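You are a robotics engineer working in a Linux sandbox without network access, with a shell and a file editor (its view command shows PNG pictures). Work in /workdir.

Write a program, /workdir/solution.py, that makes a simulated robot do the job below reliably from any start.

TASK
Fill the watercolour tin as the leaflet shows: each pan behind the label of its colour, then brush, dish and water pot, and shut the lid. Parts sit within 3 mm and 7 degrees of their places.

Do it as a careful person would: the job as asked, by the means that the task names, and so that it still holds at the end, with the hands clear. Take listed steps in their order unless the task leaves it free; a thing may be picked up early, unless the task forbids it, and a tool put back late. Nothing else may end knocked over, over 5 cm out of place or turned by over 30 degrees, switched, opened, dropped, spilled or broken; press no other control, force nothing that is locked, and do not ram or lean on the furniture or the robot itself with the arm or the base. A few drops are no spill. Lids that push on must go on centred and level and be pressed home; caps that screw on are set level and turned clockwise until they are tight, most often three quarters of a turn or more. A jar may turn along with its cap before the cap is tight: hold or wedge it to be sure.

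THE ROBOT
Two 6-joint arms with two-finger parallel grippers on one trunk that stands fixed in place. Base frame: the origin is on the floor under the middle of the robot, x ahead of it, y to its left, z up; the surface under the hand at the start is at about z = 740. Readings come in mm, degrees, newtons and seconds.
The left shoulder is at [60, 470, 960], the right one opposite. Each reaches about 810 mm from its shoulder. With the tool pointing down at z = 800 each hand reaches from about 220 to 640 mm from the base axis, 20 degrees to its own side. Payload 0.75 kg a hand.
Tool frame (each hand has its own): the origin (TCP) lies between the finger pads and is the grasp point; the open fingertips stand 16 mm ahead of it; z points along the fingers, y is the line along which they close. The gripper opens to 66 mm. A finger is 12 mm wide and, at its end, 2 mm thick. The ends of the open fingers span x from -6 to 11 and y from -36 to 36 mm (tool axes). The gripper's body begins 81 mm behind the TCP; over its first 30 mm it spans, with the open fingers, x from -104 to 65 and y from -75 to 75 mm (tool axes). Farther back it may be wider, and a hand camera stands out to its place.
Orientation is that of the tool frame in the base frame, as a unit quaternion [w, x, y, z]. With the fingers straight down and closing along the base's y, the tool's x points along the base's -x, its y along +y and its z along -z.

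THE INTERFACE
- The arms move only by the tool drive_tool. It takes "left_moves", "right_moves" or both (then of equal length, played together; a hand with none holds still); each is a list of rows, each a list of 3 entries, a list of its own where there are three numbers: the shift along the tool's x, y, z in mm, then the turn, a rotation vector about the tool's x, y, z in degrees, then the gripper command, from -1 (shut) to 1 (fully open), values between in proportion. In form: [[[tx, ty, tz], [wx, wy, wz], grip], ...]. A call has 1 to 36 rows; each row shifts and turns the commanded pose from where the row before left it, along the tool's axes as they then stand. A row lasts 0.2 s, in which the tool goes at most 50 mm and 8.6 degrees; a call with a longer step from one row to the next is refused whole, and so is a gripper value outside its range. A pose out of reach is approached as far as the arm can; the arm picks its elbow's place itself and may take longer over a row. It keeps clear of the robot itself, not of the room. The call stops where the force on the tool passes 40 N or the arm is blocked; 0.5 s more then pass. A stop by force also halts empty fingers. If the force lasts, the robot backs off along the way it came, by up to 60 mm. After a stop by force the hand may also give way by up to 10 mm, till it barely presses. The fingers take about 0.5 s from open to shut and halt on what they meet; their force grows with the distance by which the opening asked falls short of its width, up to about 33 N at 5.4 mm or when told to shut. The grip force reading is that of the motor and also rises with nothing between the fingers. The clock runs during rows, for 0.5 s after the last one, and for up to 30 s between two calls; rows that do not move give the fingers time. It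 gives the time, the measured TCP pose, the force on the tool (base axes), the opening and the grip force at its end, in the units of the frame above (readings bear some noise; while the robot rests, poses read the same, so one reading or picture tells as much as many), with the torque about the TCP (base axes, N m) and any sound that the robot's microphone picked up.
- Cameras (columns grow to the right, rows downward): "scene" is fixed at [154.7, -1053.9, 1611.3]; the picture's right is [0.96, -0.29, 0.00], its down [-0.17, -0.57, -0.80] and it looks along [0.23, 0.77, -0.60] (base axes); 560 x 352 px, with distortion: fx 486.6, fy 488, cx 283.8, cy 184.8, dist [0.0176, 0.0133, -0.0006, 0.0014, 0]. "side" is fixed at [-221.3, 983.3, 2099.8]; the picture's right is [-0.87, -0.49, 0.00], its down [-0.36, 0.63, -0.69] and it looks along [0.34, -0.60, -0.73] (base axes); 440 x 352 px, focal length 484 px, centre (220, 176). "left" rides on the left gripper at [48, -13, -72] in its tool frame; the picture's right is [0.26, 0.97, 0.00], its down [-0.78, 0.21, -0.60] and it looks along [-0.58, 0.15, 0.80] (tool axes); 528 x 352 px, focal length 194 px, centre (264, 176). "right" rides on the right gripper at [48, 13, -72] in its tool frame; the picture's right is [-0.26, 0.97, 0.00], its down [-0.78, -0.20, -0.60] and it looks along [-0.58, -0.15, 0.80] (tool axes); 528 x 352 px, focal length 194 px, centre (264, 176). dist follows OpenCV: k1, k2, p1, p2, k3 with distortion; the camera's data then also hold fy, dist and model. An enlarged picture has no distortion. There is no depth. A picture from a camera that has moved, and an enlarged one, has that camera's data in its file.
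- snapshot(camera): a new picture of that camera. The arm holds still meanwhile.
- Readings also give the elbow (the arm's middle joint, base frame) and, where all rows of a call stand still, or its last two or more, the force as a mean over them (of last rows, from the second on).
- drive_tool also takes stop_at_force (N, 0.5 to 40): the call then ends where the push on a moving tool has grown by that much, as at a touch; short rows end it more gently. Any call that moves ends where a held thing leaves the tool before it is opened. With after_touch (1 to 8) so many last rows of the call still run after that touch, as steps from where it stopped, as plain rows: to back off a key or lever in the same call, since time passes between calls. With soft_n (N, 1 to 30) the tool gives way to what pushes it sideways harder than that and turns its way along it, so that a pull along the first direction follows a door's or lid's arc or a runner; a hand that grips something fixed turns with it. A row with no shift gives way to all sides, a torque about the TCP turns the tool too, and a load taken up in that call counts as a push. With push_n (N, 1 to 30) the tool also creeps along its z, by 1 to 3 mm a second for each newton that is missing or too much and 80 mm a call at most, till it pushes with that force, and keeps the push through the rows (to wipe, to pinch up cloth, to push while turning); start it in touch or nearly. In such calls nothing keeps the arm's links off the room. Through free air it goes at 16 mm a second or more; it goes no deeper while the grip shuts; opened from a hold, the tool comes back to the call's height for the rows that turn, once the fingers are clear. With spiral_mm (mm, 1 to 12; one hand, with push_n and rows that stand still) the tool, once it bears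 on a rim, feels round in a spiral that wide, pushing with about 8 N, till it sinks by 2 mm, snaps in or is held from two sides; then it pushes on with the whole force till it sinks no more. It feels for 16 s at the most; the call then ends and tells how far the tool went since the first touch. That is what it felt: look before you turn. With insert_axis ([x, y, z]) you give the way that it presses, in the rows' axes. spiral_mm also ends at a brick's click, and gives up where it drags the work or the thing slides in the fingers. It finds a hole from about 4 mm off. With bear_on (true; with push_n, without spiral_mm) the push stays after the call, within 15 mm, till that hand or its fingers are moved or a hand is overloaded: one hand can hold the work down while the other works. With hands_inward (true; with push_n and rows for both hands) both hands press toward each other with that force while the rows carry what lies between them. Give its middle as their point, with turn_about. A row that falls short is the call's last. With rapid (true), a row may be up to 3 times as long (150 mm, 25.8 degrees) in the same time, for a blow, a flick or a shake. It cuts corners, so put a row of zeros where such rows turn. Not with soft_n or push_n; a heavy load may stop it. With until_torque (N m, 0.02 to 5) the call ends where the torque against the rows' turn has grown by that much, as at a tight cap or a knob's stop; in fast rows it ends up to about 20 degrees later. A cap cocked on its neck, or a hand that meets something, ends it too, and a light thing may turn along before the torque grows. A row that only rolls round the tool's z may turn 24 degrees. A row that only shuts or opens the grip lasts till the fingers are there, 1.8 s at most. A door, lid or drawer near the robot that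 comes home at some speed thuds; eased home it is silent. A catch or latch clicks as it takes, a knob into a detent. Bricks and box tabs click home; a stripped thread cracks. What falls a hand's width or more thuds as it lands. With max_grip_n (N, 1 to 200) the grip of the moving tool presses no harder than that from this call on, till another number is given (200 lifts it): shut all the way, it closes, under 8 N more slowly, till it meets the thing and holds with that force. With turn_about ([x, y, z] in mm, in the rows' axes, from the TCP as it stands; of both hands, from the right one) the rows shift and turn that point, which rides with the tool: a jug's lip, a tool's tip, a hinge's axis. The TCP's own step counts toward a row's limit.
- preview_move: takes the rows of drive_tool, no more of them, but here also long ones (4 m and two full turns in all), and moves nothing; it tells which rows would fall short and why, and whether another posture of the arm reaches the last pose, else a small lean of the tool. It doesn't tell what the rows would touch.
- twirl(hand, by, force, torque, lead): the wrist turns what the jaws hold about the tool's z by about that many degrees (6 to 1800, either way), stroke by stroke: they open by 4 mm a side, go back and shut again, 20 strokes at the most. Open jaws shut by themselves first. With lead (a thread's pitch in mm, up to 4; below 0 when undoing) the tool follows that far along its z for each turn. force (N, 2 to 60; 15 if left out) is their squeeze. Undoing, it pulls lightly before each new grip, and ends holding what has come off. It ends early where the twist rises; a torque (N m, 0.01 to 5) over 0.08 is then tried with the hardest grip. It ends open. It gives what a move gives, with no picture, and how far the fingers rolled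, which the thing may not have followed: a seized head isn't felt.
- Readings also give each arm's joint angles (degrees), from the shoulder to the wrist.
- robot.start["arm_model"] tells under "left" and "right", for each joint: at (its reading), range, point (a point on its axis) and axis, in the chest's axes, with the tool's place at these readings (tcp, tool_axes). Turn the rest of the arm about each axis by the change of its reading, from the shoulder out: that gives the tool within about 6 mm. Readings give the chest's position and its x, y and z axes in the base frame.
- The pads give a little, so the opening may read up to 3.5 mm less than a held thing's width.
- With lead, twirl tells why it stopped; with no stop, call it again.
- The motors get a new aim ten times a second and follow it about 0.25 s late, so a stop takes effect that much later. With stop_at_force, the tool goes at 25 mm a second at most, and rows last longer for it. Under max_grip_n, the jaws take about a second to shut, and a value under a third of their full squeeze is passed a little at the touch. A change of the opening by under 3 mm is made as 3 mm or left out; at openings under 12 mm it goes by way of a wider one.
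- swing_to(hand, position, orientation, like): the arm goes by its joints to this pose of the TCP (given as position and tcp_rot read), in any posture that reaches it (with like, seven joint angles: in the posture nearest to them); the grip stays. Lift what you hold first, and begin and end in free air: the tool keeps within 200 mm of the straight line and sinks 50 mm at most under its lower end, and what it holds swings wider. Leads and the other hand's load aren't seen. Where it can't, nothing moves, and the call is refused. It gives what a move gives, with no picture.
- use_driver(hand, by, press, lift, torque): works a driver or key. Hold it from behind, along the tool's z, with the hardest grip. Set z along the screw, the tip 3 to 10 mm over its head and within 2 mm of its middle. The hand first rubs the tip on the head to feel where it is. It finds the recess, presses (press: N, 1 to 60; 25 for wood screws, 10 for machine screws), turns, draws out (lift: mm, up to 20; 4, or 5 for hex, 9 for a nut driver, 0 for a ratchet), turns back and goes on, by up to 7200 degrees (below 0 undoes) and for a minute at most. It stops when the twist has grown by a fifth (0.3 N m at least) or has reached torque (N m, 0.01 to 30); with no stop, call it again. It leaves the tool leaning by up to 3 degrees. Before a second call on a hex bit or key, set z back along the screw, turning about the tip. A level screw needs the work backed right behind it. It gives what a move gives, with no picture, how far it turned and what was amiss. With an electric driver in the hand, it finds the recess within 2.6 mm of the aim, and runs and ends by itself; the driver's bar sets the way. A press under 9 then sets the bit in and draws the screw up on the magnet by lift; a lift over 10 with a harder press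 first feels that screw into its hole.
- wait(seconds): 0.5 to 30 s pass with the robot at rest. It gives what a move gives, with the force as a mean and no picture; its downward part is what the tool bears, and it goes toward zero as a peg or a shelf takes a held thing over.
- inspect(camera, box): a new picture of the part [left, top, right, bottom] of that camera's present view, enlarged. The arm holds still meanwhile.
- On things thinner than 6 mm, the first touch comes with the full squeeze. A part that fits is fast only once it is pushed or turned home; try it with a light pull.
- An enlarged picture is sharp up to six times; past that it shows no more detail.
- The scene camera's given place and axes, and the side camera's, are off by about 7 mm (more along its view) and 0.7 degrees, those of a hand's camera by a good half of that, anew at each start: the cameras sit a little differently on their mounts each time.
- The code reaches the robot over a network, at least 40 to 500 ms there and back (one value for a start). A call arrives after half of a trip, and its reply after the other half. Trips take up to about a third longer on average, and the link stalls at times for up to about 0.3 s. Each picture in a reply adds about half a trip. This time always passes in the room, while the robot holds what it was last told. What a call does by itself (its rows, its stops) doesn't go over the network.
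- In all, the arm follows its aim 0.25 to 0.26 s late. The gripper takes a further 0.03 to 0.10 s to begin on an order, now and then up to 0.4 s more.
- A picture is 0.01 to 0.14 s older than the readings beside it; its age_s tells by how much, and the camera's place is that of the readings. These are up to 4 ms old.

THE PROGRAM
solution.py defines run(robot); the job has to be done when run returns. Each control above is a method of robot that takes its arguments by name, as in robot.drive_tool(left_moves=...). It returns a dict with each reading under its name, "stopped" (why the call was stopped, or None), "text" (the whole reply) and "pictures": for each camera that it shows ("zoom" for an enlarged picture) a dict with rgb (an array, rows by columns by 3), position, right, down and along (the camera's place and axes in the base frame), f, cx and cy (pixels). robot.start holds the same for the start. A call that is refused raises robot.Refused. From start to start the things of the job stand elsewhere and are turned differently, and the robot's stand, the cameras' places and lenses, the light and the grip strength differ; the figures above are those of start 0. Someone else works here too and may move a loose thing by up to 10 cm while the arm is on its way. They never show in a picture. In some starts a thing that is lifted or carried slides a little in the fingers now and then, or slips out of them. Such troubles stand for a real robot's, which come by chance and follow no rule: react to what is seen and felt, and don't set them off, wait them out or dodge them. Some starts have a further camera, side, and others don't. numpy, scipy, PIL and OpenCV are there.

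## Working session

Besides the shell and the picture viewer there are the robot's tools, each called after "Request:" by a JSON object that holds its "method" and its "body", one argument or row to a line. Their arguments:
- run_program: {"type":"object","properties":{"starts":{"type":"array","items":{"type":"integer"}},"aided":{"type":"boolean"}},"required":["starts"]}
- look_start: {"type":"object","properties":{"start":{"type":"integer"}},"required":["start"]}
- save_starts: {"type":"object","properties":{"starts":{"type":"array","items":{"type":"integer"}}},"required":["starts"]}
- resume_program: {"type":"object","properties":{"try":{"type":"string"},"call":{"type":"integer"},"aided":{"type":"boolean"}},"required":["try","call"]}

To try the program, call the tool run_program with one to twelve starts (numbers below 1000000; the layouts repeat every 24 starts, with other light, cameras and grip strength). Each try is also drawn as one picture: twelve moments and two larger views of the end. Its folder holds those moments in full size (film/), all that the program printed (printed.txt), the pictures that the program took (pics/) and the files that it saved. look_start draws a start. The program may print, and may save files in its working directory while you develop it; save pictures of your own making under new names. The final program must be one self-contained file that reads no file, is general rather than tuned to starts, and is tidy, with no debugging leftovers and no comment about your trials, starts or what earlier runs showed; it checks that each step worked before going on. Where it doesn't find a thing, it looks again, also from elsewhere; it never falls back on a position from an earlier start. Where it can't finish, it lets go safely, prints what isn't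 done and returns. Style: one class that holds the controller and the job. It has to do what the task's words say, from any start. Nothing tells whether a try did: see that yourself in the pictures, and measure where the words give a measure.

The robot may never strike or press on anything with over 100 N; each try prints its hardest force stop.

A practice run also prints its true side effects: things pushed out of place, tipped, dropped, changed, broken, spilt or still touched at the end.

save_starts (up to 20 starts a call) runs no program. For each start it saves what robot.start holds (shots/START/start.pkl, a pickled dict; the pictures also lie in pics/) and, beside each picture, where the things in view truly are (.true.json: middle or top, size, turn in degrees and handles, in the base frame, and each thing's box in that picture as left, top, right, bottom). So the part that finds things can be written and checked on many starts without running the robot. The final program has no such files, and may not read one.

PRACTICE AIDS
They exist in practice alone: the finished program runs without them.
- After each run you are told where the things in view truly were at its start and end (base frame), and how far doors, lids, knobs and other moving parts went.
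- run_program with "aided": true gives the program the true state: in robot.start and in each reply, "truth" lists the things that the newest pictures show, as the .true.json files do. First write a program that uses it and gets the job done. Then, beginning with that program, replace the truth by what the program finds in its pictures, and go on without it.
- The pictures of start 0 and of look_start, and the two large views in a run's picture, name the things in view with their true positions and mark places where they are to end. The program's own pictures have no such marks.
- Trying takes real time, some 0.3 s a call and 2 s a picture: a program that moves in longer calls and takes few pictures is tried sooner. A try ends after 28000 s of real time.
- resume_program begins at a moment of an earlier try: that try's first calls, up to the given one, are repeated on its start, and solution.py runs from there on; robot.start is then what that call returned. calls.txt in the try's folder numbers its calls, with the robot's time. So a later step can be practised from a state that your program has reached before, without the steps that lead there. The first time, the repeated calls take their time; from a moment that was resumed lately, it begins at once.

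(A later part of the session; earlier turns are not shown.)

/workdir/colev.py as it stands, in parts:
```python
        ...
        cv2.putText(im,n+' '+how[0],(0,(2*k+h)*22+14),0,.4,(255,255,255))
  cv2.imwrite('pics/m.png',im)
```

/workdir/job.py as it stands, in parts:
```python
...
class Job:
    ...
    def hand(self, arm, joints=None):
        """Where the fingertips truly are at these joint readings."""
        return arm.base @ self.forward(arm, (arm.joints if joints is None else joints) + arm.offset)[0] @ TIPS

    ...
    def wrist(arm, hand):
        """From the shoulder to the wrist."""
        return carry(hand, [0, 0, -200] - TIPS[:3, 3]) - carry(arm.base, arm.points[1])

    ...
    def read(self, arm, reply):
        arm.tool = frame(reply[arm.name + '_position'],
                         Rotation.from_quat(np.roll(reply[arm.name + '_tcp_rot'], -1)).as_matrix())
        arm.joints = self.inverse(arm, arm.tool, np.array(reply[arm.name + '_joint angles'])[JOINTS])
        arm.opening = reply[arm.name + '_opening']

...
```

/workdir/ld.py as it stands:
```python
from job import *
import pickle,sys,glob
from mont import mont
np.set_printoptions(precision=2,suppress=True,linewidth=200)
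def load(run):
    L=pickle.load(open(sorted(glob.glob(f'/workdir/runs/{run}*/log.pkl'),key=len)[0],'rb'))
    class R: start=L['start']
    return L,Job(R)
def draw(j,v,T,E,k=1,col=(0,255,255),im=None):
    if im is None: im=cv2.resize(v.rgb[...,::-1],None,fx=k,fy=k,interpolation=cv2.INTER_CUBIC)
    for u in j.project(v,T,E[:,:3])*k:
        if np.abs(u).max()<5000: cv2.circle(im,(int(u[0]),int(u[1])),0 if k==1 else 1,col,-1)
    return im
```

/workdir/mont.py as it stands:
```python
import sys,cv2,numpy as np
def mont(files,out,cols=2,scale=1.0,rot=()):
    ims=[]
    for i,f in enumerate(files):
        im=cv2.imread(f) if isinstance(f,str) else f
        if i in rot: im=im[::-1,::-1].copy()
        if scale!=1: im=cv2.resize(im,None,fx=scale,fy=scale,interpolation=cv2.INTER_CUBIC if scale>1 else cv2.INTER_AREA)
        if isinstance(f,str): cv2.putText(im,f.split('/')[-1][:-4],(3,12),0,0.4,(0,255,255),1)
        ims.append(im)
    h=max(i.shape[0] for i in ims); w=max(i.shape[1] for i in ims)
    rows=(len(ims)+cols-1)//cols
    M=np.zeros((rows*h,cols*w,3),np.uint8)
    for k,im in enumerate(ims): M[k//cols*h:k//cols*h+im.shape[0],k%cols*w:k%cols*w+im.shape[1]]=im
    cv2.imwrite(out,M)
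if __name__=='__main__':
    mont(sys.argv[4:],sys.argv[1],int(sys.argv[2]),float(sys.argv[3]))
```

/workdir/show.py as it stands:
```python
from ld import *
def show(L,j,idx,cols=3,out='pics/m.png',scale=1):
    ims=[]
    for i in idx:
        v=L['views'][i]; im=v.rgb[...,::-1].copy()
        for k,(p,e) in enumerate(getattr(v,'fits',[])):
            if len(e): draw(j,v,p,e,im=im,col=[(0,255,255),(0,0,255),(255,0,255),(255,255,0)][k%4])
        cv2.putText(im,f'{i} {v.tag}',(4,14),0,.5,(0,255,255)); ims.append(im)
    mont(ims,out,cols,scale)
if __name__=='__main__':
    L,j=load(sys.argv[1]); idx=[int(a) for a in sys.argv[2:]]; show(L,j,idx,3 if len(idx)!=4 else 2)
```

```bash
cd /workdir && python3 - <<'E'
from ld import *
ims=[]
for run,idx in (('033_start6',(130,134,135,136,172)),('033_start8',(137,166)),('033_start5',(254,255))):
    L,j=load(run)
    for i in idx:
        v=L['views'][i]; im=v.rgb[...,::-1].copy(); cv2.putText(im,f'{run} {i} {v.tag}',(4,14),0,.5,(0,255,255)); ims.append(im)
mont(ims,'pics/m.png',3,1)
E
```

```text
(no output)
```

View /workdir/pics/m.png

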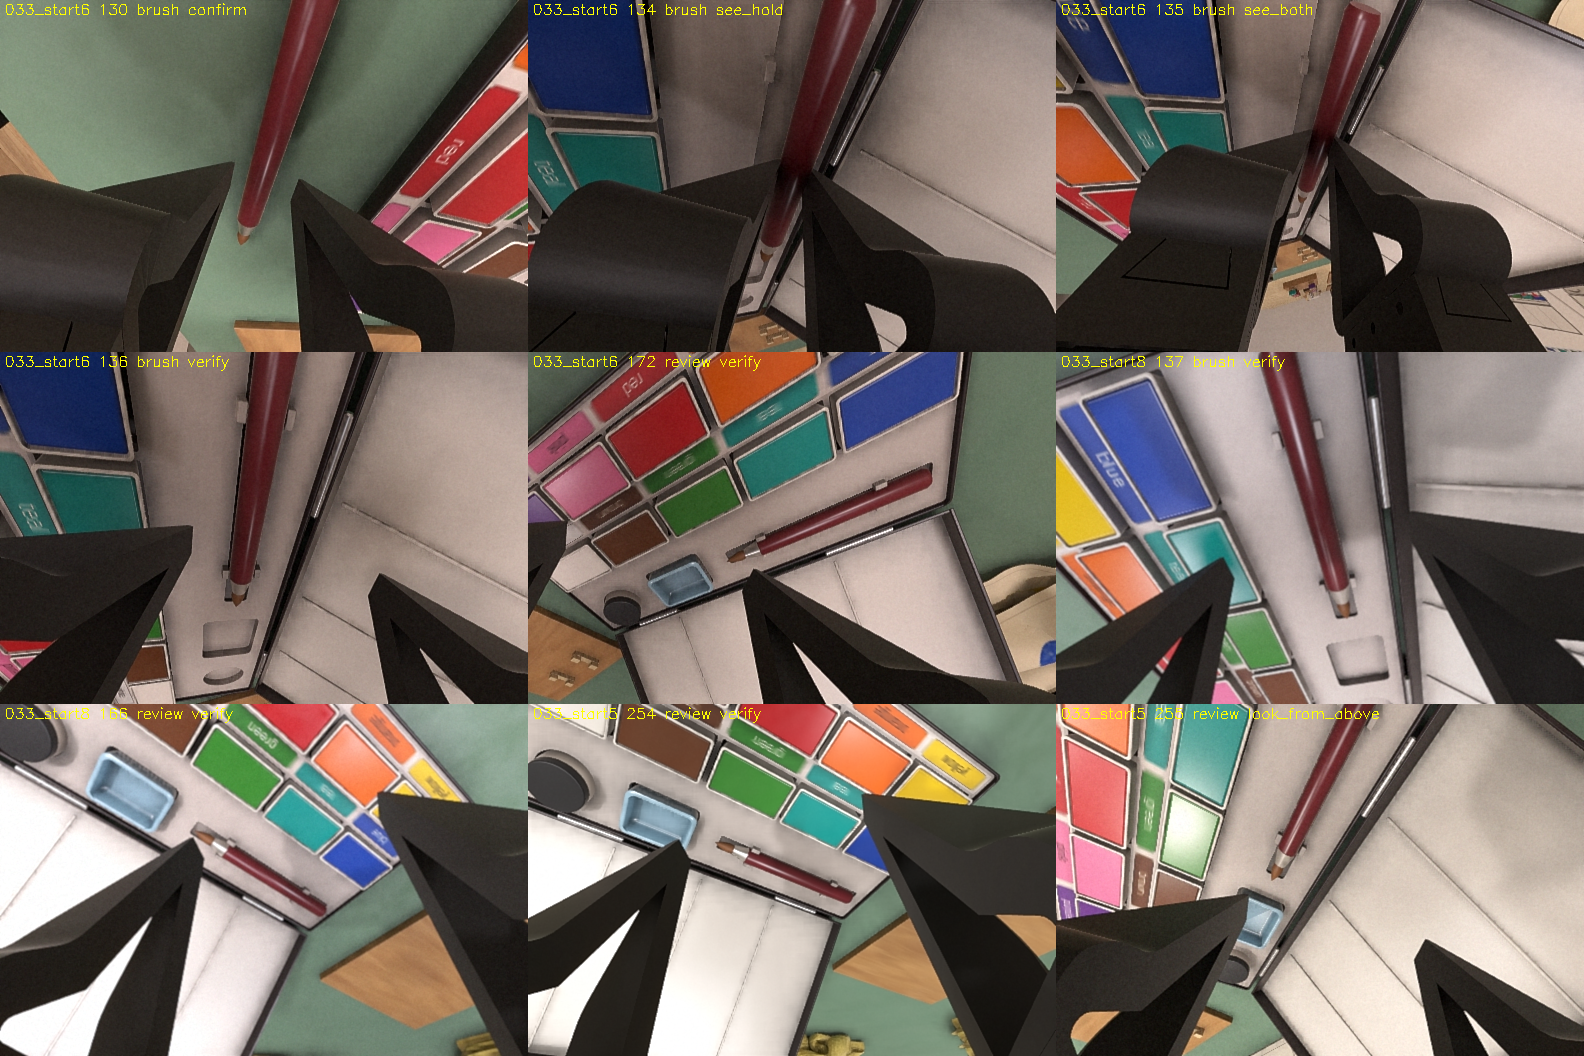

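```bash
cd /workdir && python3 - <<'E'
from ld import *
L,j=load('033_start5')
arm=j.arms[0]; A=L['arms'][0]
for k in ('base','offset','eye','lag'): setattr(arm,k,getattr(A,k))
print(A.offset, A.lag)
for n in range(416,435):
    name,kw,r=L['log'][n-1]
    if 'left_position' not in r: print(n,name); continue
    j.read(arm,r); h=j.hand(arm)
    rows=kw.get('left_moves',[])
    print(n,name,len(rows),'sum',np.sum([x[0] for x in rows],0).round(1) if rows else '',np.sum([x[1] for x in rows],0).round(1) if rows else '','tool',r['left_position'],'tip',h[:3,3].round(1),'q',arm.joints.round(1),'F',r['left_contact_force'],'T',r['left_ft_torque'],'op',r['left_opening'],r['left_grasp_force'],'wr',round(norm(j.wrist(arm,h))),r['stopped'])
print(L['log'][428][2]['text'])
E
```

```text
[ 1.2  -0.1   0.58 -3.81 -1.42 -2.36] [[ 0.1   1.26  0.83  0.21  0.43 -0.1 ]
 [-0.1  -0.45  0.07 -0.11 -0.29 -0.14]]
416 drive_tool 5 sum [-3.2 76.6 32.8] [ 0.  -0.7  0.5] tool [540.6, 63.0, 791.2] tip [545.5  60.6 778. ] q [ 42.2  56.6  52.   -7.8  53.5 -35. ] F [-0.5, 0.7, 0.0] T [0.01, 0.11, 0.04] op 10.7 32.8 wr 567 None
417 drive_tool 10 sum [ 2.1 -3.  10.3] [-0.   0.  -0.1] tool [541.8, 63.8, 780.6] tip [546.6  61.3 767.4] q [ 42.1  57.6  52.2  -7.9  52.2 -35.1] F [-2.0, 2.8, 0.6] T [0.05, 0.09, -0.01] op 10.7 33.1 wr 566 None
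418 inspect
419 snapshot
420 drive_tool 2 sum [-2.9  4.5 -9.7] [-0.5 -1.4 -0. ] tool [540.0, 63.4, 776.8] tip [544.7  60.8 763.5] q [ 42.2  57.7  52.6  -7.5  51.7 -35.5] F [10.9, -9.9, -3.3] T [0.18, 0.13, 0.03] op 10.7 33.3 wr 565 None
421 drive_tool 1 sum [1.2 0.  3.1] [-0.3  0.  -0. ] tool [540.4, 64.4, 773.6] tip [545.1  61.6 760.4] q [ 42.1  57.6  53.7  -7.8  50.3 -35.6] F [10.7, -10.8, -3.2] T [0.13, 0.18, 0.04] op 10.7 32.7 wr 563 None
422 drive_tool 5 sum [  9.  -10.9  22.6] [ 1.6  1.7 -0.1] tool [540.5, 65.3, 770.2] tip [545.1  62.6 757. ] q [ 42.   58.   53.5  -7.9  50.4 -34.9] F [-10.9, 8.7, 1.7] T [-0.13, -0.16, -0.03] op 10.7 33.1 wr 564 None
423 drive_tool 1 sum [-2.4 -0.2  2.9] [-0.4 -0.6  0.2] tool [540.3, 63.1, 767.6] tip [544.8  60.3 754.3] q [ 42.1  58.6  52.8  -7.4  50.4 -35.2] F [-9.7, 8.5, 2.4] T [0.2, 0.16, 0.02] op 10.7 32.6 wr 565 None
424 drive_tool 2 sum [ 6.6 -4.1  6.5] [0.4 0.9 0.1] tool [541.4, 62.2, 766.4] tip [546.   59.2 753.2] q [ 42.1  58.6  53.1  -7.8  49.5 -35.3] F [4.6, -5.7, 6.2] T [0.22, 0.11, 0.07] op 10.4 33.2 wr 565 None
425 drive_tool 1 sum [ 2.5 -2.1  2.3] [ 0.4  0.6 -0. ] tool [541.5, 62.3, 766.1] tip [546.1  59.3 752.9] q [ 42.2  58.6  53.3  -8.   49.3 -35.2] F [4.3, -5.6, 9.1] T [0.02, -0.18, 0.0] op 10.4 32.8 wr 564 None
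426 drive_tool 1 sum [-3.9  2.8 -2.2] [-0.3 -0.7 -0.2] tool [541.4, 62.3, 766.2] tip [546.   59.3 753. ] q [ 42.2  58.6  53.3  -8.   49.3 -35. ] F [-9.1, 7.7, 4.2] T [-0.18, -0.21, -0.08] op 10.4 33.7 wr 564 None
427 drive_tool 1 sum [ -9.1   6.7 -14.7] [-1.3 -1.5  0.2] tool [541.4, 62.2, 766.2] tip [546.   59.2 753. ] q [ 42.2  58.7  53.1  -8.   49.5 -35. ] F [-1.9, 2.0, -1.2] T [-0.01, 0.0, 0.03] op 10.4 33.2 wr 565 None
428 drive_tool 3 sum [0 0 0] [0 0 0] tool [543.4, 62.8, 767.8] tip [548.1  59.8 754.7] q [ 42.1  58.6  52.9  -8.3  49.5 -34.9] F [-1.3, 3.1, 0.4] T [-0.11, -0.11, -0.07] op 20.5 0.1 wr 565 None
429 drive_tool 6 sum [ -3.    6.6 -15.2] [-0.2  0.   0. ] tool [539.5, 65.5, 768.0] tip [544.1  63.  754.7] q [ 42.1  58.4  52.9  -7.7  51.1 -35. ] F [2.2, -2.0, -5.6] T [0.07, 0.03, 0.12] op 20.8 0.9 wr 565 None
430 drive_tool 5 sum [  1.1  -0.4 -11.2] [ 1.2  0.8 -0.3] tool [536.3, 68.9, 775.0] tip [540.9  67.  761.5] q [ 41.9  57.6  52.8  -6.9  53.5 -35.5] F [9.0, -9.2, -6.4] T [0.05, 0.05, 0.13] op 65.8 0.6 wr 565 None
431 inspect
432 drive_tool 15 sum [  23.2 -100.8 -208.8] [ 10.7   9.3 -75.4] tool [505.0, 70.8, 776.3] tip [508.6  70.8 762. ] q [ 43.5  56.4  53.9  -5.7  60.2 -25.5] F [-7.1, 3.7, 3.5] T [0.18, 0.14, 0.06] op 65.8 0.6 wr 563 stopped in row 5 (left hand): the force on the tool passed its limit at 40 N (the readings are from after the stop); the commanded pose is now the measured one
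433 swing_to 0 sum   tool [504.9, 70.5, 776.1] tip [508.5  70.6 761.8] q [ 43.6  56.5  53.6  -5.6  60.5 -25.8] F [-2.8, 1.9, 5.1] T [-0.01, -0.12, 0.03] op 65.5 0.0 wr 564 None
434 drive_tool 6 sum [-11.9  10.3 -49.7] [-0.8 -1.8  0.2] tool [503.2, 70.2, 804.5] tip [507.1  70.7 790.1] q [ 43.6  54.1  52.7  -5.1  64.2 -26.4] F [8.8, -9.0, -0.8] T [0.2, 0.11, 0.03] op 65.5 0.0 wr 565 None
clock: 741.2
left_position: [539.5, 65.5, 768.0]
left_tcp_rot: [0.156, 0.64, 0.751, 0.048]
left_contact_force: [2.2, -2.0, -5.6]
left_ft_torque: [0.07, 0.03, 0.12]
left_opening: 20.8
left_grasp_force: 0.9
left_joint angles: [42.0, 58.4, 0.0, 52.9, -7.6, 51.2, -35.0]
left_elbow: [273.0, 278.0, 1066.1]
right_position: [334.9, -453.5, 977.5]
right_tcp_rot: [0.007, 0.013, 1.0, 0.023]
right_contact_force: [-0.7, -0.2, -0.1]
right_ft_torque: [0.0, -0.05, -0.01]
right_opening: 66.0
right_grasp_force: 0.0
right_joint angles: [1.5, -13.9, 0.0, 121.1, 2.8, 72.0, 2.1]
right_elbow: [46.1, -470.0, 1265.9]
left joints allow a turn about the tool's z of: [140.0, -210.0]
chest position: [0.2, 0.1, 960.0]
chest axes: [[1.0, 0.0, -0.0001], [0.0, 1.0, 0.0], [0.0001, 0.0, 1.0]]
```

```bash
cd /workdir && python3 - <<'E'
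from ld import *
ims=[]
L,j=load('033_start5')
for i in (133,134,135,136):
    v=L['views'][i]; im=cv2.resize(v.rgb[...,::-1],None,fx=1.5,fy=1.5,interpolation=cv2.INTER_CUBIC); im=(255*(im/255.)**.7).astype('u1'); cv2.putText(im,f'{i} {v.tag}',(4,14),0,.5,(0,255,255)); ims.append(im)
    print(i,v.call,{k:(v.truth[k]['centre'],v.truth[k].get('yaw'),v.truth[k].get('tilt'),v.truth[k].get('now')) for k in ('tin','brush','lid')})
mont(ims,'pics/m.png',2,1)
for n in range(420,433):
    t=L['log'][n-1][2]['text']
    print(n,[l for l in t.split('\n') if not l.startswith(('left','right','chest','clock'))])
E
```

```text
133 418 {'tin': ([496.0, -11.0, 747.0], -85.0, 0, None), 'brush': ([544.0, 53.0, 767.0], 3.0, 89, None), 'lid': ([641.0, 3.0, 802.0], None, None, 135.0)}
134 419 {'tin': ([496.0, -11.0, 747.0], -85.0, 0, None), 'brush': ([544.0, 53.0, 767.0], 3.0, 89, None), 'lid': ([641.0, 3.0, 802.0], None, None, 135.0)}
135 431 {'tin': ([468.0, -7.0, 747.0], -83.0, 0, None), 'brush': ([513.0, 57.0, 753.0], 7.0, 90, None), 'lid': ([612.0, 11.0, 802.0], None, None, 135.0)}
136 436 {'tin': ([448.0, -14.0, 747.0], -74.0, 0, None), 'brush': ([482.0, 56.0, 753.0], 16.0, 90, None), 'lid': ([588.0, 27.0, 802.0], None, None, 135.0)}
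420 []
421 []
422 []
423 []
424 []
425 []
426 []
427 []
428 []
429 []
430 []
431 ['1.50 times; it has an f, cx and cy of its own']
432 ['stops so far: 1, the hardest at 40 N', 'stopped in row 5 (left hand): the force on the tool passed its limit at 40 N (the readings are from after the stop); the commanded pose is now the measured one']
```

View /workdir/pics/m.png

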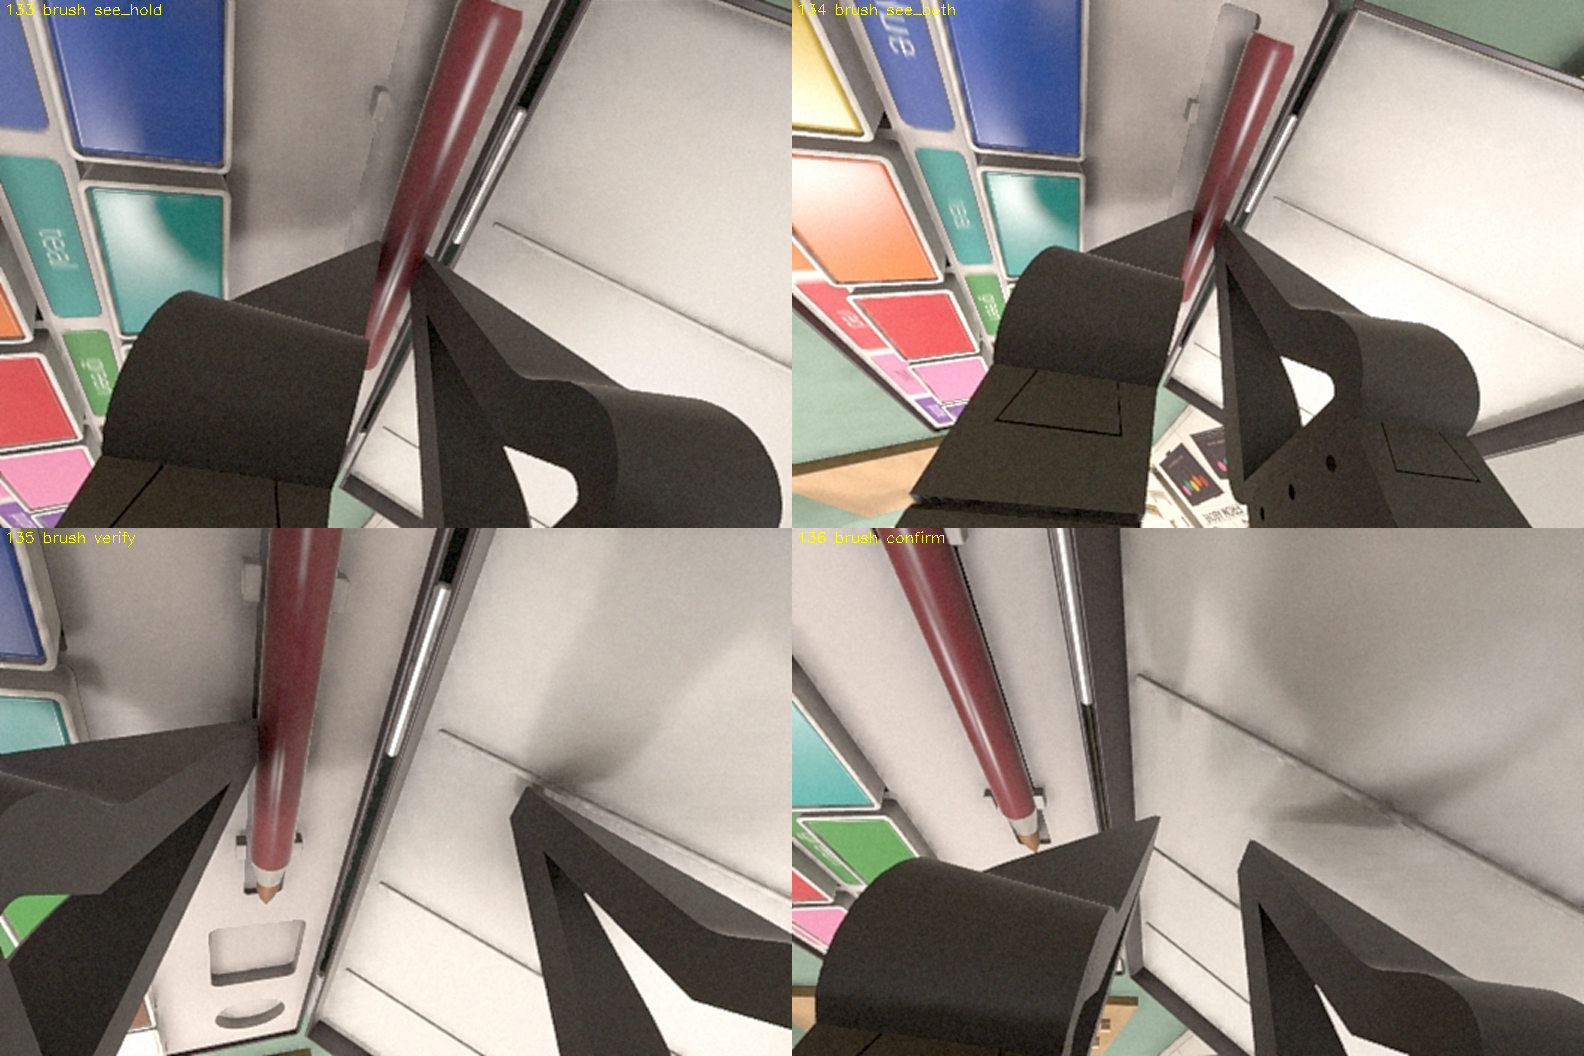

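```bash
cd /workdir && for r in runs/03[1-3]*; do echo "== $r"; awk '/INSTALL brush/{f=1} /INSTALL dish/{f=0} f' $r/trace.txt | grep -E "plan [0-9]+ [0-9.]+ \(|lower|HOME|confirm" | cut -c1-170 | head -12; done 2>/dev/null | grep -v "^--" | head -90
```

```text
== runs/031_start4
[419 v127 662s]  plan 0 4.5 ('right', 0, 0) True 0.0s
[421 v128 665s]   part confirm 118 0.89 0.28 [-1.4 -0.8  2.8] [-0.   0.  -0.1] z767.8
[423 v129 669s]   part confirm 118 0.89 0.28 [0.3 0.1 0.1] [0.  0.  0.1] z767.9
[440 v134 693s]   lower 3.2 (-2.1 -1.5 -3.6|1) (0.6 0.1 1.0|2) (0.3 0.0 0.0|3) (0.2 0.0 1.7|7) (0.7 0.9 4.0|9)
[444 v135 698s]  HOME brush [-0.6  0.6 -0.2] [0.  0.8 0. ] TRUE [487.0, -95.0, 753.0] tilt 90 off [-1.1  0.4] dyaw 0.0 tin [437.0, -158.0] -88.0
== runs/031_start5
== runs/031_start6
[394 v124 567s]  plan 17 37.5 ('right', 0, 0) False 0.1s
[396 v125 571s]   part confirm 113 1.0 0.28 [ 0.6 -0.3  1.9] [-0.  -0.  -1.4] z766.9
[398 v126 574s]   part confirm 118 1.0 0.28 [-0.3 -0.4 -0.2] [-0. -0.  0.] z766.7
[411 v130 593s]   part confirm 132 1.0 0.36 [0.1 0.4 0.4] [ 0.  -0.  -0.1] z752.4
[411 v130 593s]  plan 0 34.2 ('left', 15, 180) True 0.2s
[414 v131 602s]   part confirm 91 0.81 0.28 [-2.  -0.4 -0.1] [-0.   0.  -0.5] z752.3
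[416 v132 605s]   part confirm 95 0.81 0.29 [-0.6 -0.2 -0.3] [-0.  0. -0.] z752.0
[433 v137 625s]   lower 0.6 (-1.4 0.8 -2.5|-4) (-0.2 1.9 -2.0|2) (-0.0 0.1 0.7|4) (0.4 -0.6 2.7|6) (1.2 -1.4 4.1|8)
[437 v138 630s]  HOME brush [ 0.9 -0.7  1.4] [-0.  -0.5 -0.2] TRUE [549.0, 43.0, 753.0] tilt 90 off [ 3.  -0.9] dyaw 0.0 tin [485.0, 1.0] -105.0
== runs/031_start8
== runs/032_start24
== runs/032_start25
== runs/032_start26
== runs/032_start31
== runs/032_start34
== runs/032_start35
== runs/032_start36
== runs/032_start37
== runs/032_start38
== runs/032_start39
== runs/033_start13
[479 v148 986s]  plan 0 24.1 ('right', 15, 0) True 0.6s
[481 v149 991s]   part confirm 118 0.89 0.28 [-0.7 -1.   0.6] [-0.   0.  -0.8] z765.6
[483 v150 995s]   part confirm 108 0.82 0.25 [-0.1 -0.3  0.1] [-0.   0.   0.3] z765.7
[501 v155 1026s]   lower 2.4 (-0.6 -0.4 -0.5|3) (-1.2 -1.1 -1.7|2) (0.3 0.8 -0.7|3) (0.9 1.3 1.4|6) (0.9 1.2 3.8|9) (1.3 1.6 5.9|11)
[505 v156 1033s]  HOME brush [ 1.7  0.  -0.1] [0.  2.5 0.9] TRUE [538.0, -59.0, 753.0] tilt 90 off [-1.2  0.4] dyaw 0.0 tin [466.0, -95.0] -113.0
== runs/033_start16
[412 v129 752s]  plan 15 37.1 ('right', 0, 0) False 0.4s
[414 v130 757s]   part confirm 132 1.0 0.32 [1.9 2.4 2.5] [ 0.  -0.   1.7] z767.5
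[416 v131 760s]   part confirm 132 1.0 0.3 [ 0.   0.5 -0.1] [ 0. -0.  0.] z767.5
[429 v135 784s]   part confirm 132 1.0 0.37 [-0.  -0.5  1.4] [-0.   0.  -0.1] z753.4
[429 v135 784s]  plan 0 16.5 ('left', 8, 180) True 0.5s
[432 v136 794s]   part confirm 101 0.86 0.3 [-1.2 -0.2  0.4] [ 0.   0.  -0.5] z753.8
[434 v137 798s]   part confirm 96 0.83 0.29 [-0.4 -0.3 -0.2] [-0.   0.   0.1] z753.6
[451 v142 825s]   lower 4.2 (0.3 -0.4 0.7|-3) (-1.1 1.2 -4.2|3) (-0.5 0.8 2.5|6) (1.3 -1.0 3.9|5) (1.7 -1.8 5.6|11)
[459 v145 840s]  HOME brush [1.5 0.  1.6] [ 0.  -1.6 -0.5] TRUE [505.0, 78.0, 753.0] tilt 90 off [1.9 0.5] dyaw 0.0 tin [472.0, 7.0] -73.0
== runs/033_start4
[426 v132 706s]  plan 0 4.5 ('right', 0, 0) True 0.0s
[428 v133 710s]   part confirm 118 0.89 0.28 [-0.1 -0.8  3.1] [-0.  0. -0.] z768.1
[430 v134 713s]   part confirm 117 0.89 0.27 [-0.2  0.2 -0. ] [ 0.   0.  -0.1] z768.1
[447 v139 737s]   lower 4.5 (0.7 -0.9 -1.1|2) (-1.1 -1.3 -2.2|3) (-0.6 -1.3 1.0|5) (-0.5 -1.2 3.5|8) (0.3 -0.3 6.0|10)
[451 v140 742s]  HOME brush [ 0.5  0.5 -0. ] [ 0.   0.7 -0. ] TRUE [487.0, -95.0, 753.0] tilt 90 off [-0.1  0.3] dyaw 0.0 tin [437.0, -157.0] -88.0
== runs/033_start5
[386 v121 667s]  plan 18 38.2 ('right', 0, 0) False 0.3s
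[388 v122 671s]   part confirm 118 1.0 0.27 [0.2 0.4 1.8] [ 0.   0.  -0.1] z766.8
[390 v123 675s]   part confirm 124 1.0 0.26 [ 0.3 -0.2 -0.3] [-0.  -0.  -0.1] z766.5
[403 v127 697s]   part confirm 129 0.98 0.36 [0.2 0.2 1.6] [ 0.   0.  -0.2] z753.6
[403 v127 697s]  plan 0 26.4 ('left', 8, 180) True 0.4s
[406 v128 707s]   part confirm 82 0.84 0.29 [-0.1 -1.   1.2] [-0.   0.   0.6] z754.8
[408 v129 711s]   part confirm 88 0.77 0.27 [-0.3 -0.2 -0.1] [-0.   0.   0.1] z754.7
[427 v134 738s]   lower 1.1 (-0.6 -0.8 -1.4|-3) (-0.3 -0.1 -0.6|-3) (-0.2 0.9 -0.9|2) (-0.5 -1.3 -0.2|2) (0.6 -2.5 1.4|6) (0.7 -2.4 3.7|9) (0.6 -2.4 4.6|4)
[434 v135 748s]  plan 0 40.7 ('left', 22, -176) True 0.2s
[434 v135 748s]  plan 16 40.7 ('left', 22, -176) True 0.2s
[436 v136 751s]   part confirm 0 0.0 0.01 [ 0. -0. -0.] [-0.  0. -0.] z759.3
[436 v136 751s]   part confirm 64 0.72 0.04 [  4.7 -23.3   5.5] [-0.   3.4 10.5] z756.4
== runs/033_start6
[393 v122 573s]  plan 17 37.5 ('right', 0, 0) False 0.3s
[395 v123 577s]   part confirm 113 1.0 0.28 [-1.2 -1.3  2.1] [-0.  -0.  -1.2] z767.1
[397 v124 580s]   part confirm 125 1.0 0.28 [ 0.1  0.1 -0. ] [ 0. -0.  0.] z767.1
[410 v128 599s]   part confirm 132 1.0 0.36 [-0.3 -0.1  1. ] [-0.  -0.  -0.1] z753.0
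[410 v128 599s]  plan 0 34.1 ('left', 15, 180) True 0.3s
[413 v129 608s]   part confirm 93 0.82 0.28 [-2.5 -0.2 -0.2] [ 0.   0.  -0.7] z752.8
[415 v130 611s]   part confirm 96 0.82 0.29 [-0.5 -0.1 -0.2] [-0.   0.   0.1] z752.6
[433 v135 632s]   lower 1.9 (0.9 1.2 -0.6|-3) (-1.8 0.6 -2.5|2) (-0.8 0.1 -0.0|3) (0.1 -0.3 0.1|3) (0.6 -0.9 2.2|5) (0.7 -1.0 4.5|7)
[437 v136 637s]  HOME brush [ 0.8 -0.   1.4] [ 0.  -0.4 -0.2] TRUE [548.0, 44.0, 753.0] tilt 90 off [2.7 0.9] dyaw 0.0 tin [483.0, 1.0] -104.0
== runs/033_start8
[423 v129 643s]  plan 0 9.5 ('right', 0, 180) True 0.3s
[425 v130 650s]   part confirm 129 0.98 0.27 [-2.1 -1.4  1.1] [-0.  -0.  -1.4] z766.1
[427 v131 653s]   part confirm 113 0.96 0.23 [0.2 0.3 0.1] [ 0.  -0.   0.1] z766.2
[445 v136 675s]   lower 1.4 (-1.5 -1.3 -4.3|2) (-0.6 -0.8 -1.0|2) (0.5 0.4 0.2|2) (0.5 0.3 0.4|2) (0.6 1.0 1.9|5) (1.0 1.3 4.0|10)
[449 v137 680s]  HOME brush [0.  0.5 0.2] [ 0.  -0.3 -0. ] TRUE [493.0, -87.0, 753.0] tilt 90 off [-0.7  0.8] dyaw 0.0 tin [447.0, -153.0] -84.0
```

```bash
cd /workdir && python3 - <<'E'
import pickle,glob,numpy as np
out=[]
for f in sorted(glob.glob('runs/03[2-3]*/log.pkl')):
    L=pickle.load(open(f,'rb'))['log']
    for n in range(1,len(L)-2):
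        name,kw,r=L[n]
        if name!='drive_tool': continue
        a=list(kw)[0][:-6]; rows=kw[a+'_moves']
        p=L[n-1]
        if len(rows)==3 and not np.any([x[0] for x in rows]) and rows[0][2]>-1 and p[2].get(a+'_grasp_force',0)>15 and L[n+1][0]=='drive_tool':
            z0=p[2][a+'_position'][2]; z1=r[a+'_position'][2]; z2=L[n+1][2][a+'_position'][2]; z3=L[n+2][2].get(a+'_position',[0,0,0])[2]
            out.append((round(z2-z1,1),round(z1-z0,1),round(z3-z2,1),r[a+'_opening'],f[5:16],n))
out.sort(); print(len(out)); print(*out[:12],sep='\n'); print(np.percentile([o[0] for o in out],[5,50,95]))
E
```

```text
116
(0.1, 0.8, 23.8, 20.4, '033_start16', 451)
(0.2, 1.6, 7.0, 20.5, '033_start5/', 427)
(4.9, 0.0, 19.4, 35.9, '033_start13', 80)
(7.1, 0.4, 18.2, 35.8, '033_start16', 252)
(7.6, 1.8, 22.6, 35.8, '033_start4/', 186)
(7.8, -0.1, 21.2, 20.6, '033_start8/', 445)
(8.3, -0.4, 20.9, 35.8, '033_start4/', 53)
(8.3, 0.2, 19.7, 35.9, '033_start13', 307)
(8.3, 0.4, 21.4, 43.1, '033_start6/', 451)
(8.4, 0.0, 20.7, 35.8, '033_start16', 408)
(8.6, 0.1, 16.0, 52.1, '033_start16', 483)
(8.9, 0.1, 21.0, 35.8, '033_start6/', 108)
[ 8.175 11.1   14.325]
```

```bash
cd /workdir && cat > calls.py <<'E'
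from ld import *
def calls(run,a,b,name='left'):
    L,j=load(run); i=['left','right'].index(name); arm=j.arms[i]; A=L['arms'][i]
    for k in ('base','offset','eye','lag'): setattr(arm,k,getattr(A,k))
    for n in range(a,b):
        nm,kw,r=L['log'][n-1]
        if name+'_position' not in r: print(n,nm); continue
        j.read(arm,r); h=j.hand(arm); rows=kw.get(name+'_moves',[])
        print(n,len(rows),np.sum([x[0] for x in rows],0).round(1) if rows else nm,'tip',h[:3,3].round(1),'z',h[:3,2].round(2),'y',h[:3,1].round(2),'q',arm.joints.round(1),'F',r[name+'_contact_force'],'op',r[name+'_opening'],r['stopped'] or '')
if __name__=='__main__': calls(sys.argv[1],int(sys.argv[2]),int(sys.argv[3]),*sys.argv[4:])
E
python3 calls.py 033_start16 441 456; awk '/INSTALL brush/{f=1} /INSTALL dish/{f=0} f' runs/033_start16/trace.txt | tail -22 | cut -c1-200; python3 show.py 033_start16 140 141 142 143 144 145
```

```text
441 snapshot
442 5 [ 5.9 81.9 25.3] tip [528.3  77.5 776.1] z [ 0.21 -0.08 -0.98] y [0.94 0.28 0.18] q [ 42.9  56.6  51.1  -8.9  62.  -30. ] F [3.2, -3.4, 0.2] op 10.6 
443 10 [ 0.8 -2.4 10.7] tip [531.3  79.9 762.8] z [ 0.2  -0.07 -0.98] y [0.94 0.28 0.18] q [ 42.6  58.3  50.5  -8.9  61.2 -30.2] F [-4.5, 3.6, 1.0] op 10.6 
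444 inspect
445 snapshot
446 2 [-1.2  4.3 -8.4] tip [531.3  81.3 761. ] z [ 0.2  -0.07 -0.98] y [0.94 0.28 0.17] q [ 42.4  58.2  50.9  -8.8  60.9 -30.2] F [9.5, -8.2, -3.3] op 10.6 
447 5 [  7.8 -11.   25.2] tip [529.9  82.9 753.5] z [ 0.2  -0.07 -0.98] y [0.95 0.28 0.17] q [ 42.4  58.8  51.1  -8.9  60.5 -30.1] F [-10.1, 9.3, 2.6] op 10.6 
448 1 [-0.9 -0.2  4.4] tip [530.5  82.5 753.5] z [ 0.2  -0.07 -0.98] y [0.94 0.28 0.17] q [ 42.4  58.8  51.2  -9.   60.3 -30. ] F [-8.5, 8.1, 5.7] op 10.6 
449 1 [-2.2  1.3  0.3] tip [532.3  80.8 752.4] z [ 0.2  -0.08 -0.98] y [0.94 0.28 0.17] q [ 42.3  59.   51.   -8.7  59.6 -30.2] F [-4.2, 1.4, 4.6] op 10.6 
450 2 [ 2.9 -3.9  5.2] tip [532.7  79.9 751.6] z [ 0.21 -0.08 -0.97] y [0.94 0.28 0.18] q [ 42.5  59.1  51.2  -9.   59.1 -30. ] F [4.5, -2.7, 11.3] op 10.5 
451 1 [ -6.6   8.4 -17.2] tip [532.5  79.7 751.6] z [ 0.21 -0.08 -0.97] y [0.94 0.28 0.18] q [ 42.5  59.1  51.2  -9.   59.1 -30. ] F [5.6, -5.8, -0.2] op 10.5 
452 3 [0 0 0] tip [534.2  80.9 752.4] z [ 0.21 -0.08 -0.97] y [0.94 0.28 0.18] q [ 42.3  59.   51.1  -9.1  59.1 -30. ] F [8.0, -6.2, -0.4] op 20.4 
453 6 [ -0.7   5.2 -15.1] tip [529.6  84.6 752.4] z [ 0.19 -0.06 -0.98] y [0.94 0.28 0.17] q [ 42.3  58.8  51.3  -9.   60.6 -29.9] F [9.9, -11.1, -3.6] op 20.7 
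454 5 [  3.8  -0.7 -10.8] tip [530.   86.8 776.2] z [ 0.19 -0.06 -0.98] y [0.95 0.28 0.17] q [ 42.2  56.5  51.2  -8.9  63.3 -30.5] F [4.2, -3.6, -1.7] op 65.7 
455 inspect
[433 v136 798s]   ease fetch z761.0 [ 1.1 -1.   0.7] [2.7, -2.8, 0.3] 
[434 v137 798s]   part confirm 96 0.83 0.29 [-0.4 -0.3 -0.2] [-0.   0.   0.1] z753.6
[435 v137 802s]   ease fetch z745.8 [-1.   1.7 -3.8] [-2.5, 3.4, -0.1] 
[438 v138 805s]   part fetch 42 0.61 0.19 [0. 0. 0.] [-0.  0. -0.] z782.7
[438 v138 805s]   part see_hold 47 0.67 0.19 [ 0.4 -0.   0.4] [0.  0.1 0. ] z783.1
[438 v138 805s]   part see_hold 46 0.66 0.12 [ 0.4 -0.   0.4] [0.  0.2 0. ] z783.1
[440 v139 809s]   part see_both 44 0.65 0.15 [ 0. -0. -0.] [ 0. -0.  0.] z793.9
[440 v139 809s]   part see_hold 50 0.71 0.15 [ 0.5 -0.  -0.6] [0.  0.6 0. ] z793.3
[440 v139 809s]   part see_hold 53 0.68 0.11 [ 0.5 -0.1 -0.3] [ 0.   0.1 -0. ] z793.6
[441 v140 809s]   tin see_both OK 184 0.83 0.3 [-0.3 -0.3  0.7] [ 0.5  0.2 -0.3] z750.2 tilt0.2
[443 v140 815s]   ease insert z761.7 [ 0.1 -0.9  1.1] [-4.5, 3.6, 1.0] 
[444 v141 815s]   part see_both 45 0.65 0.16 [ 0. -0. -0.] [ 0.  0. -0.] z774.2
[444 v141 815s]   part see_hold 50 0.72 0.16 [ 0.5 -0.  -0.6] [0.  1.2 0. ] z773.5
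[444 v141 815s]   part see_hold 51 0.72 0.09 [ 0.5 -0.  -0.6] [0.  1.2 0. ] z773.5
[445 v142 815s]   tin see_both OK 123 0.91 0.34 [-0.8  0.2  0.2] [-0.1 -0.1  0.1] z750.3 tilt0.1
[451 v142 825s]   lower 4.2 (0.3 -0.4 0.7|-3) (-1.1 1.2 -4.2|3) (-0.5 0.8 2.5|6) (1.3 -1.0 3.9|5) (1.7 -1.8 5.6|11)
[455 v143 830s]   tin verify FAIL 147 0.83 0.31  z750.4 tilt0.1
[457 v144 835s]   tin survey_tin OK 540 0.9 0.28 [ -4.7 -17.9  -0.1] [0.5 0.1 0.2] z750.0 tilt0.5
[457 v144 835s] SURVEY left [480.5   3.8 750. ] -73.2 lid 135 TRUE [472.0, 7.0, 747.0] -73.0 132.3
[459 v145 840s]   tin verify OK 271 0.97 0.33 [-1.9 -1.7  0.2] [-0.7 -0.3 -0.2] z750.1 tilt0.2
[459 v145 840s]   part verify 102 0.97 0.25 [1.5 0.  1.6] [ 0.  -1.6 -0.5] z760.3
[459 v145 840s]  HOME brush [1.5 0.  1.6] [ 0.  -1.6 -0.5] TRUE [505.0, 78.0, 753.0] tilt 90 off [1.9 0.5] dyaw 0.0 tin [472.0, 7.0] -73.0
```

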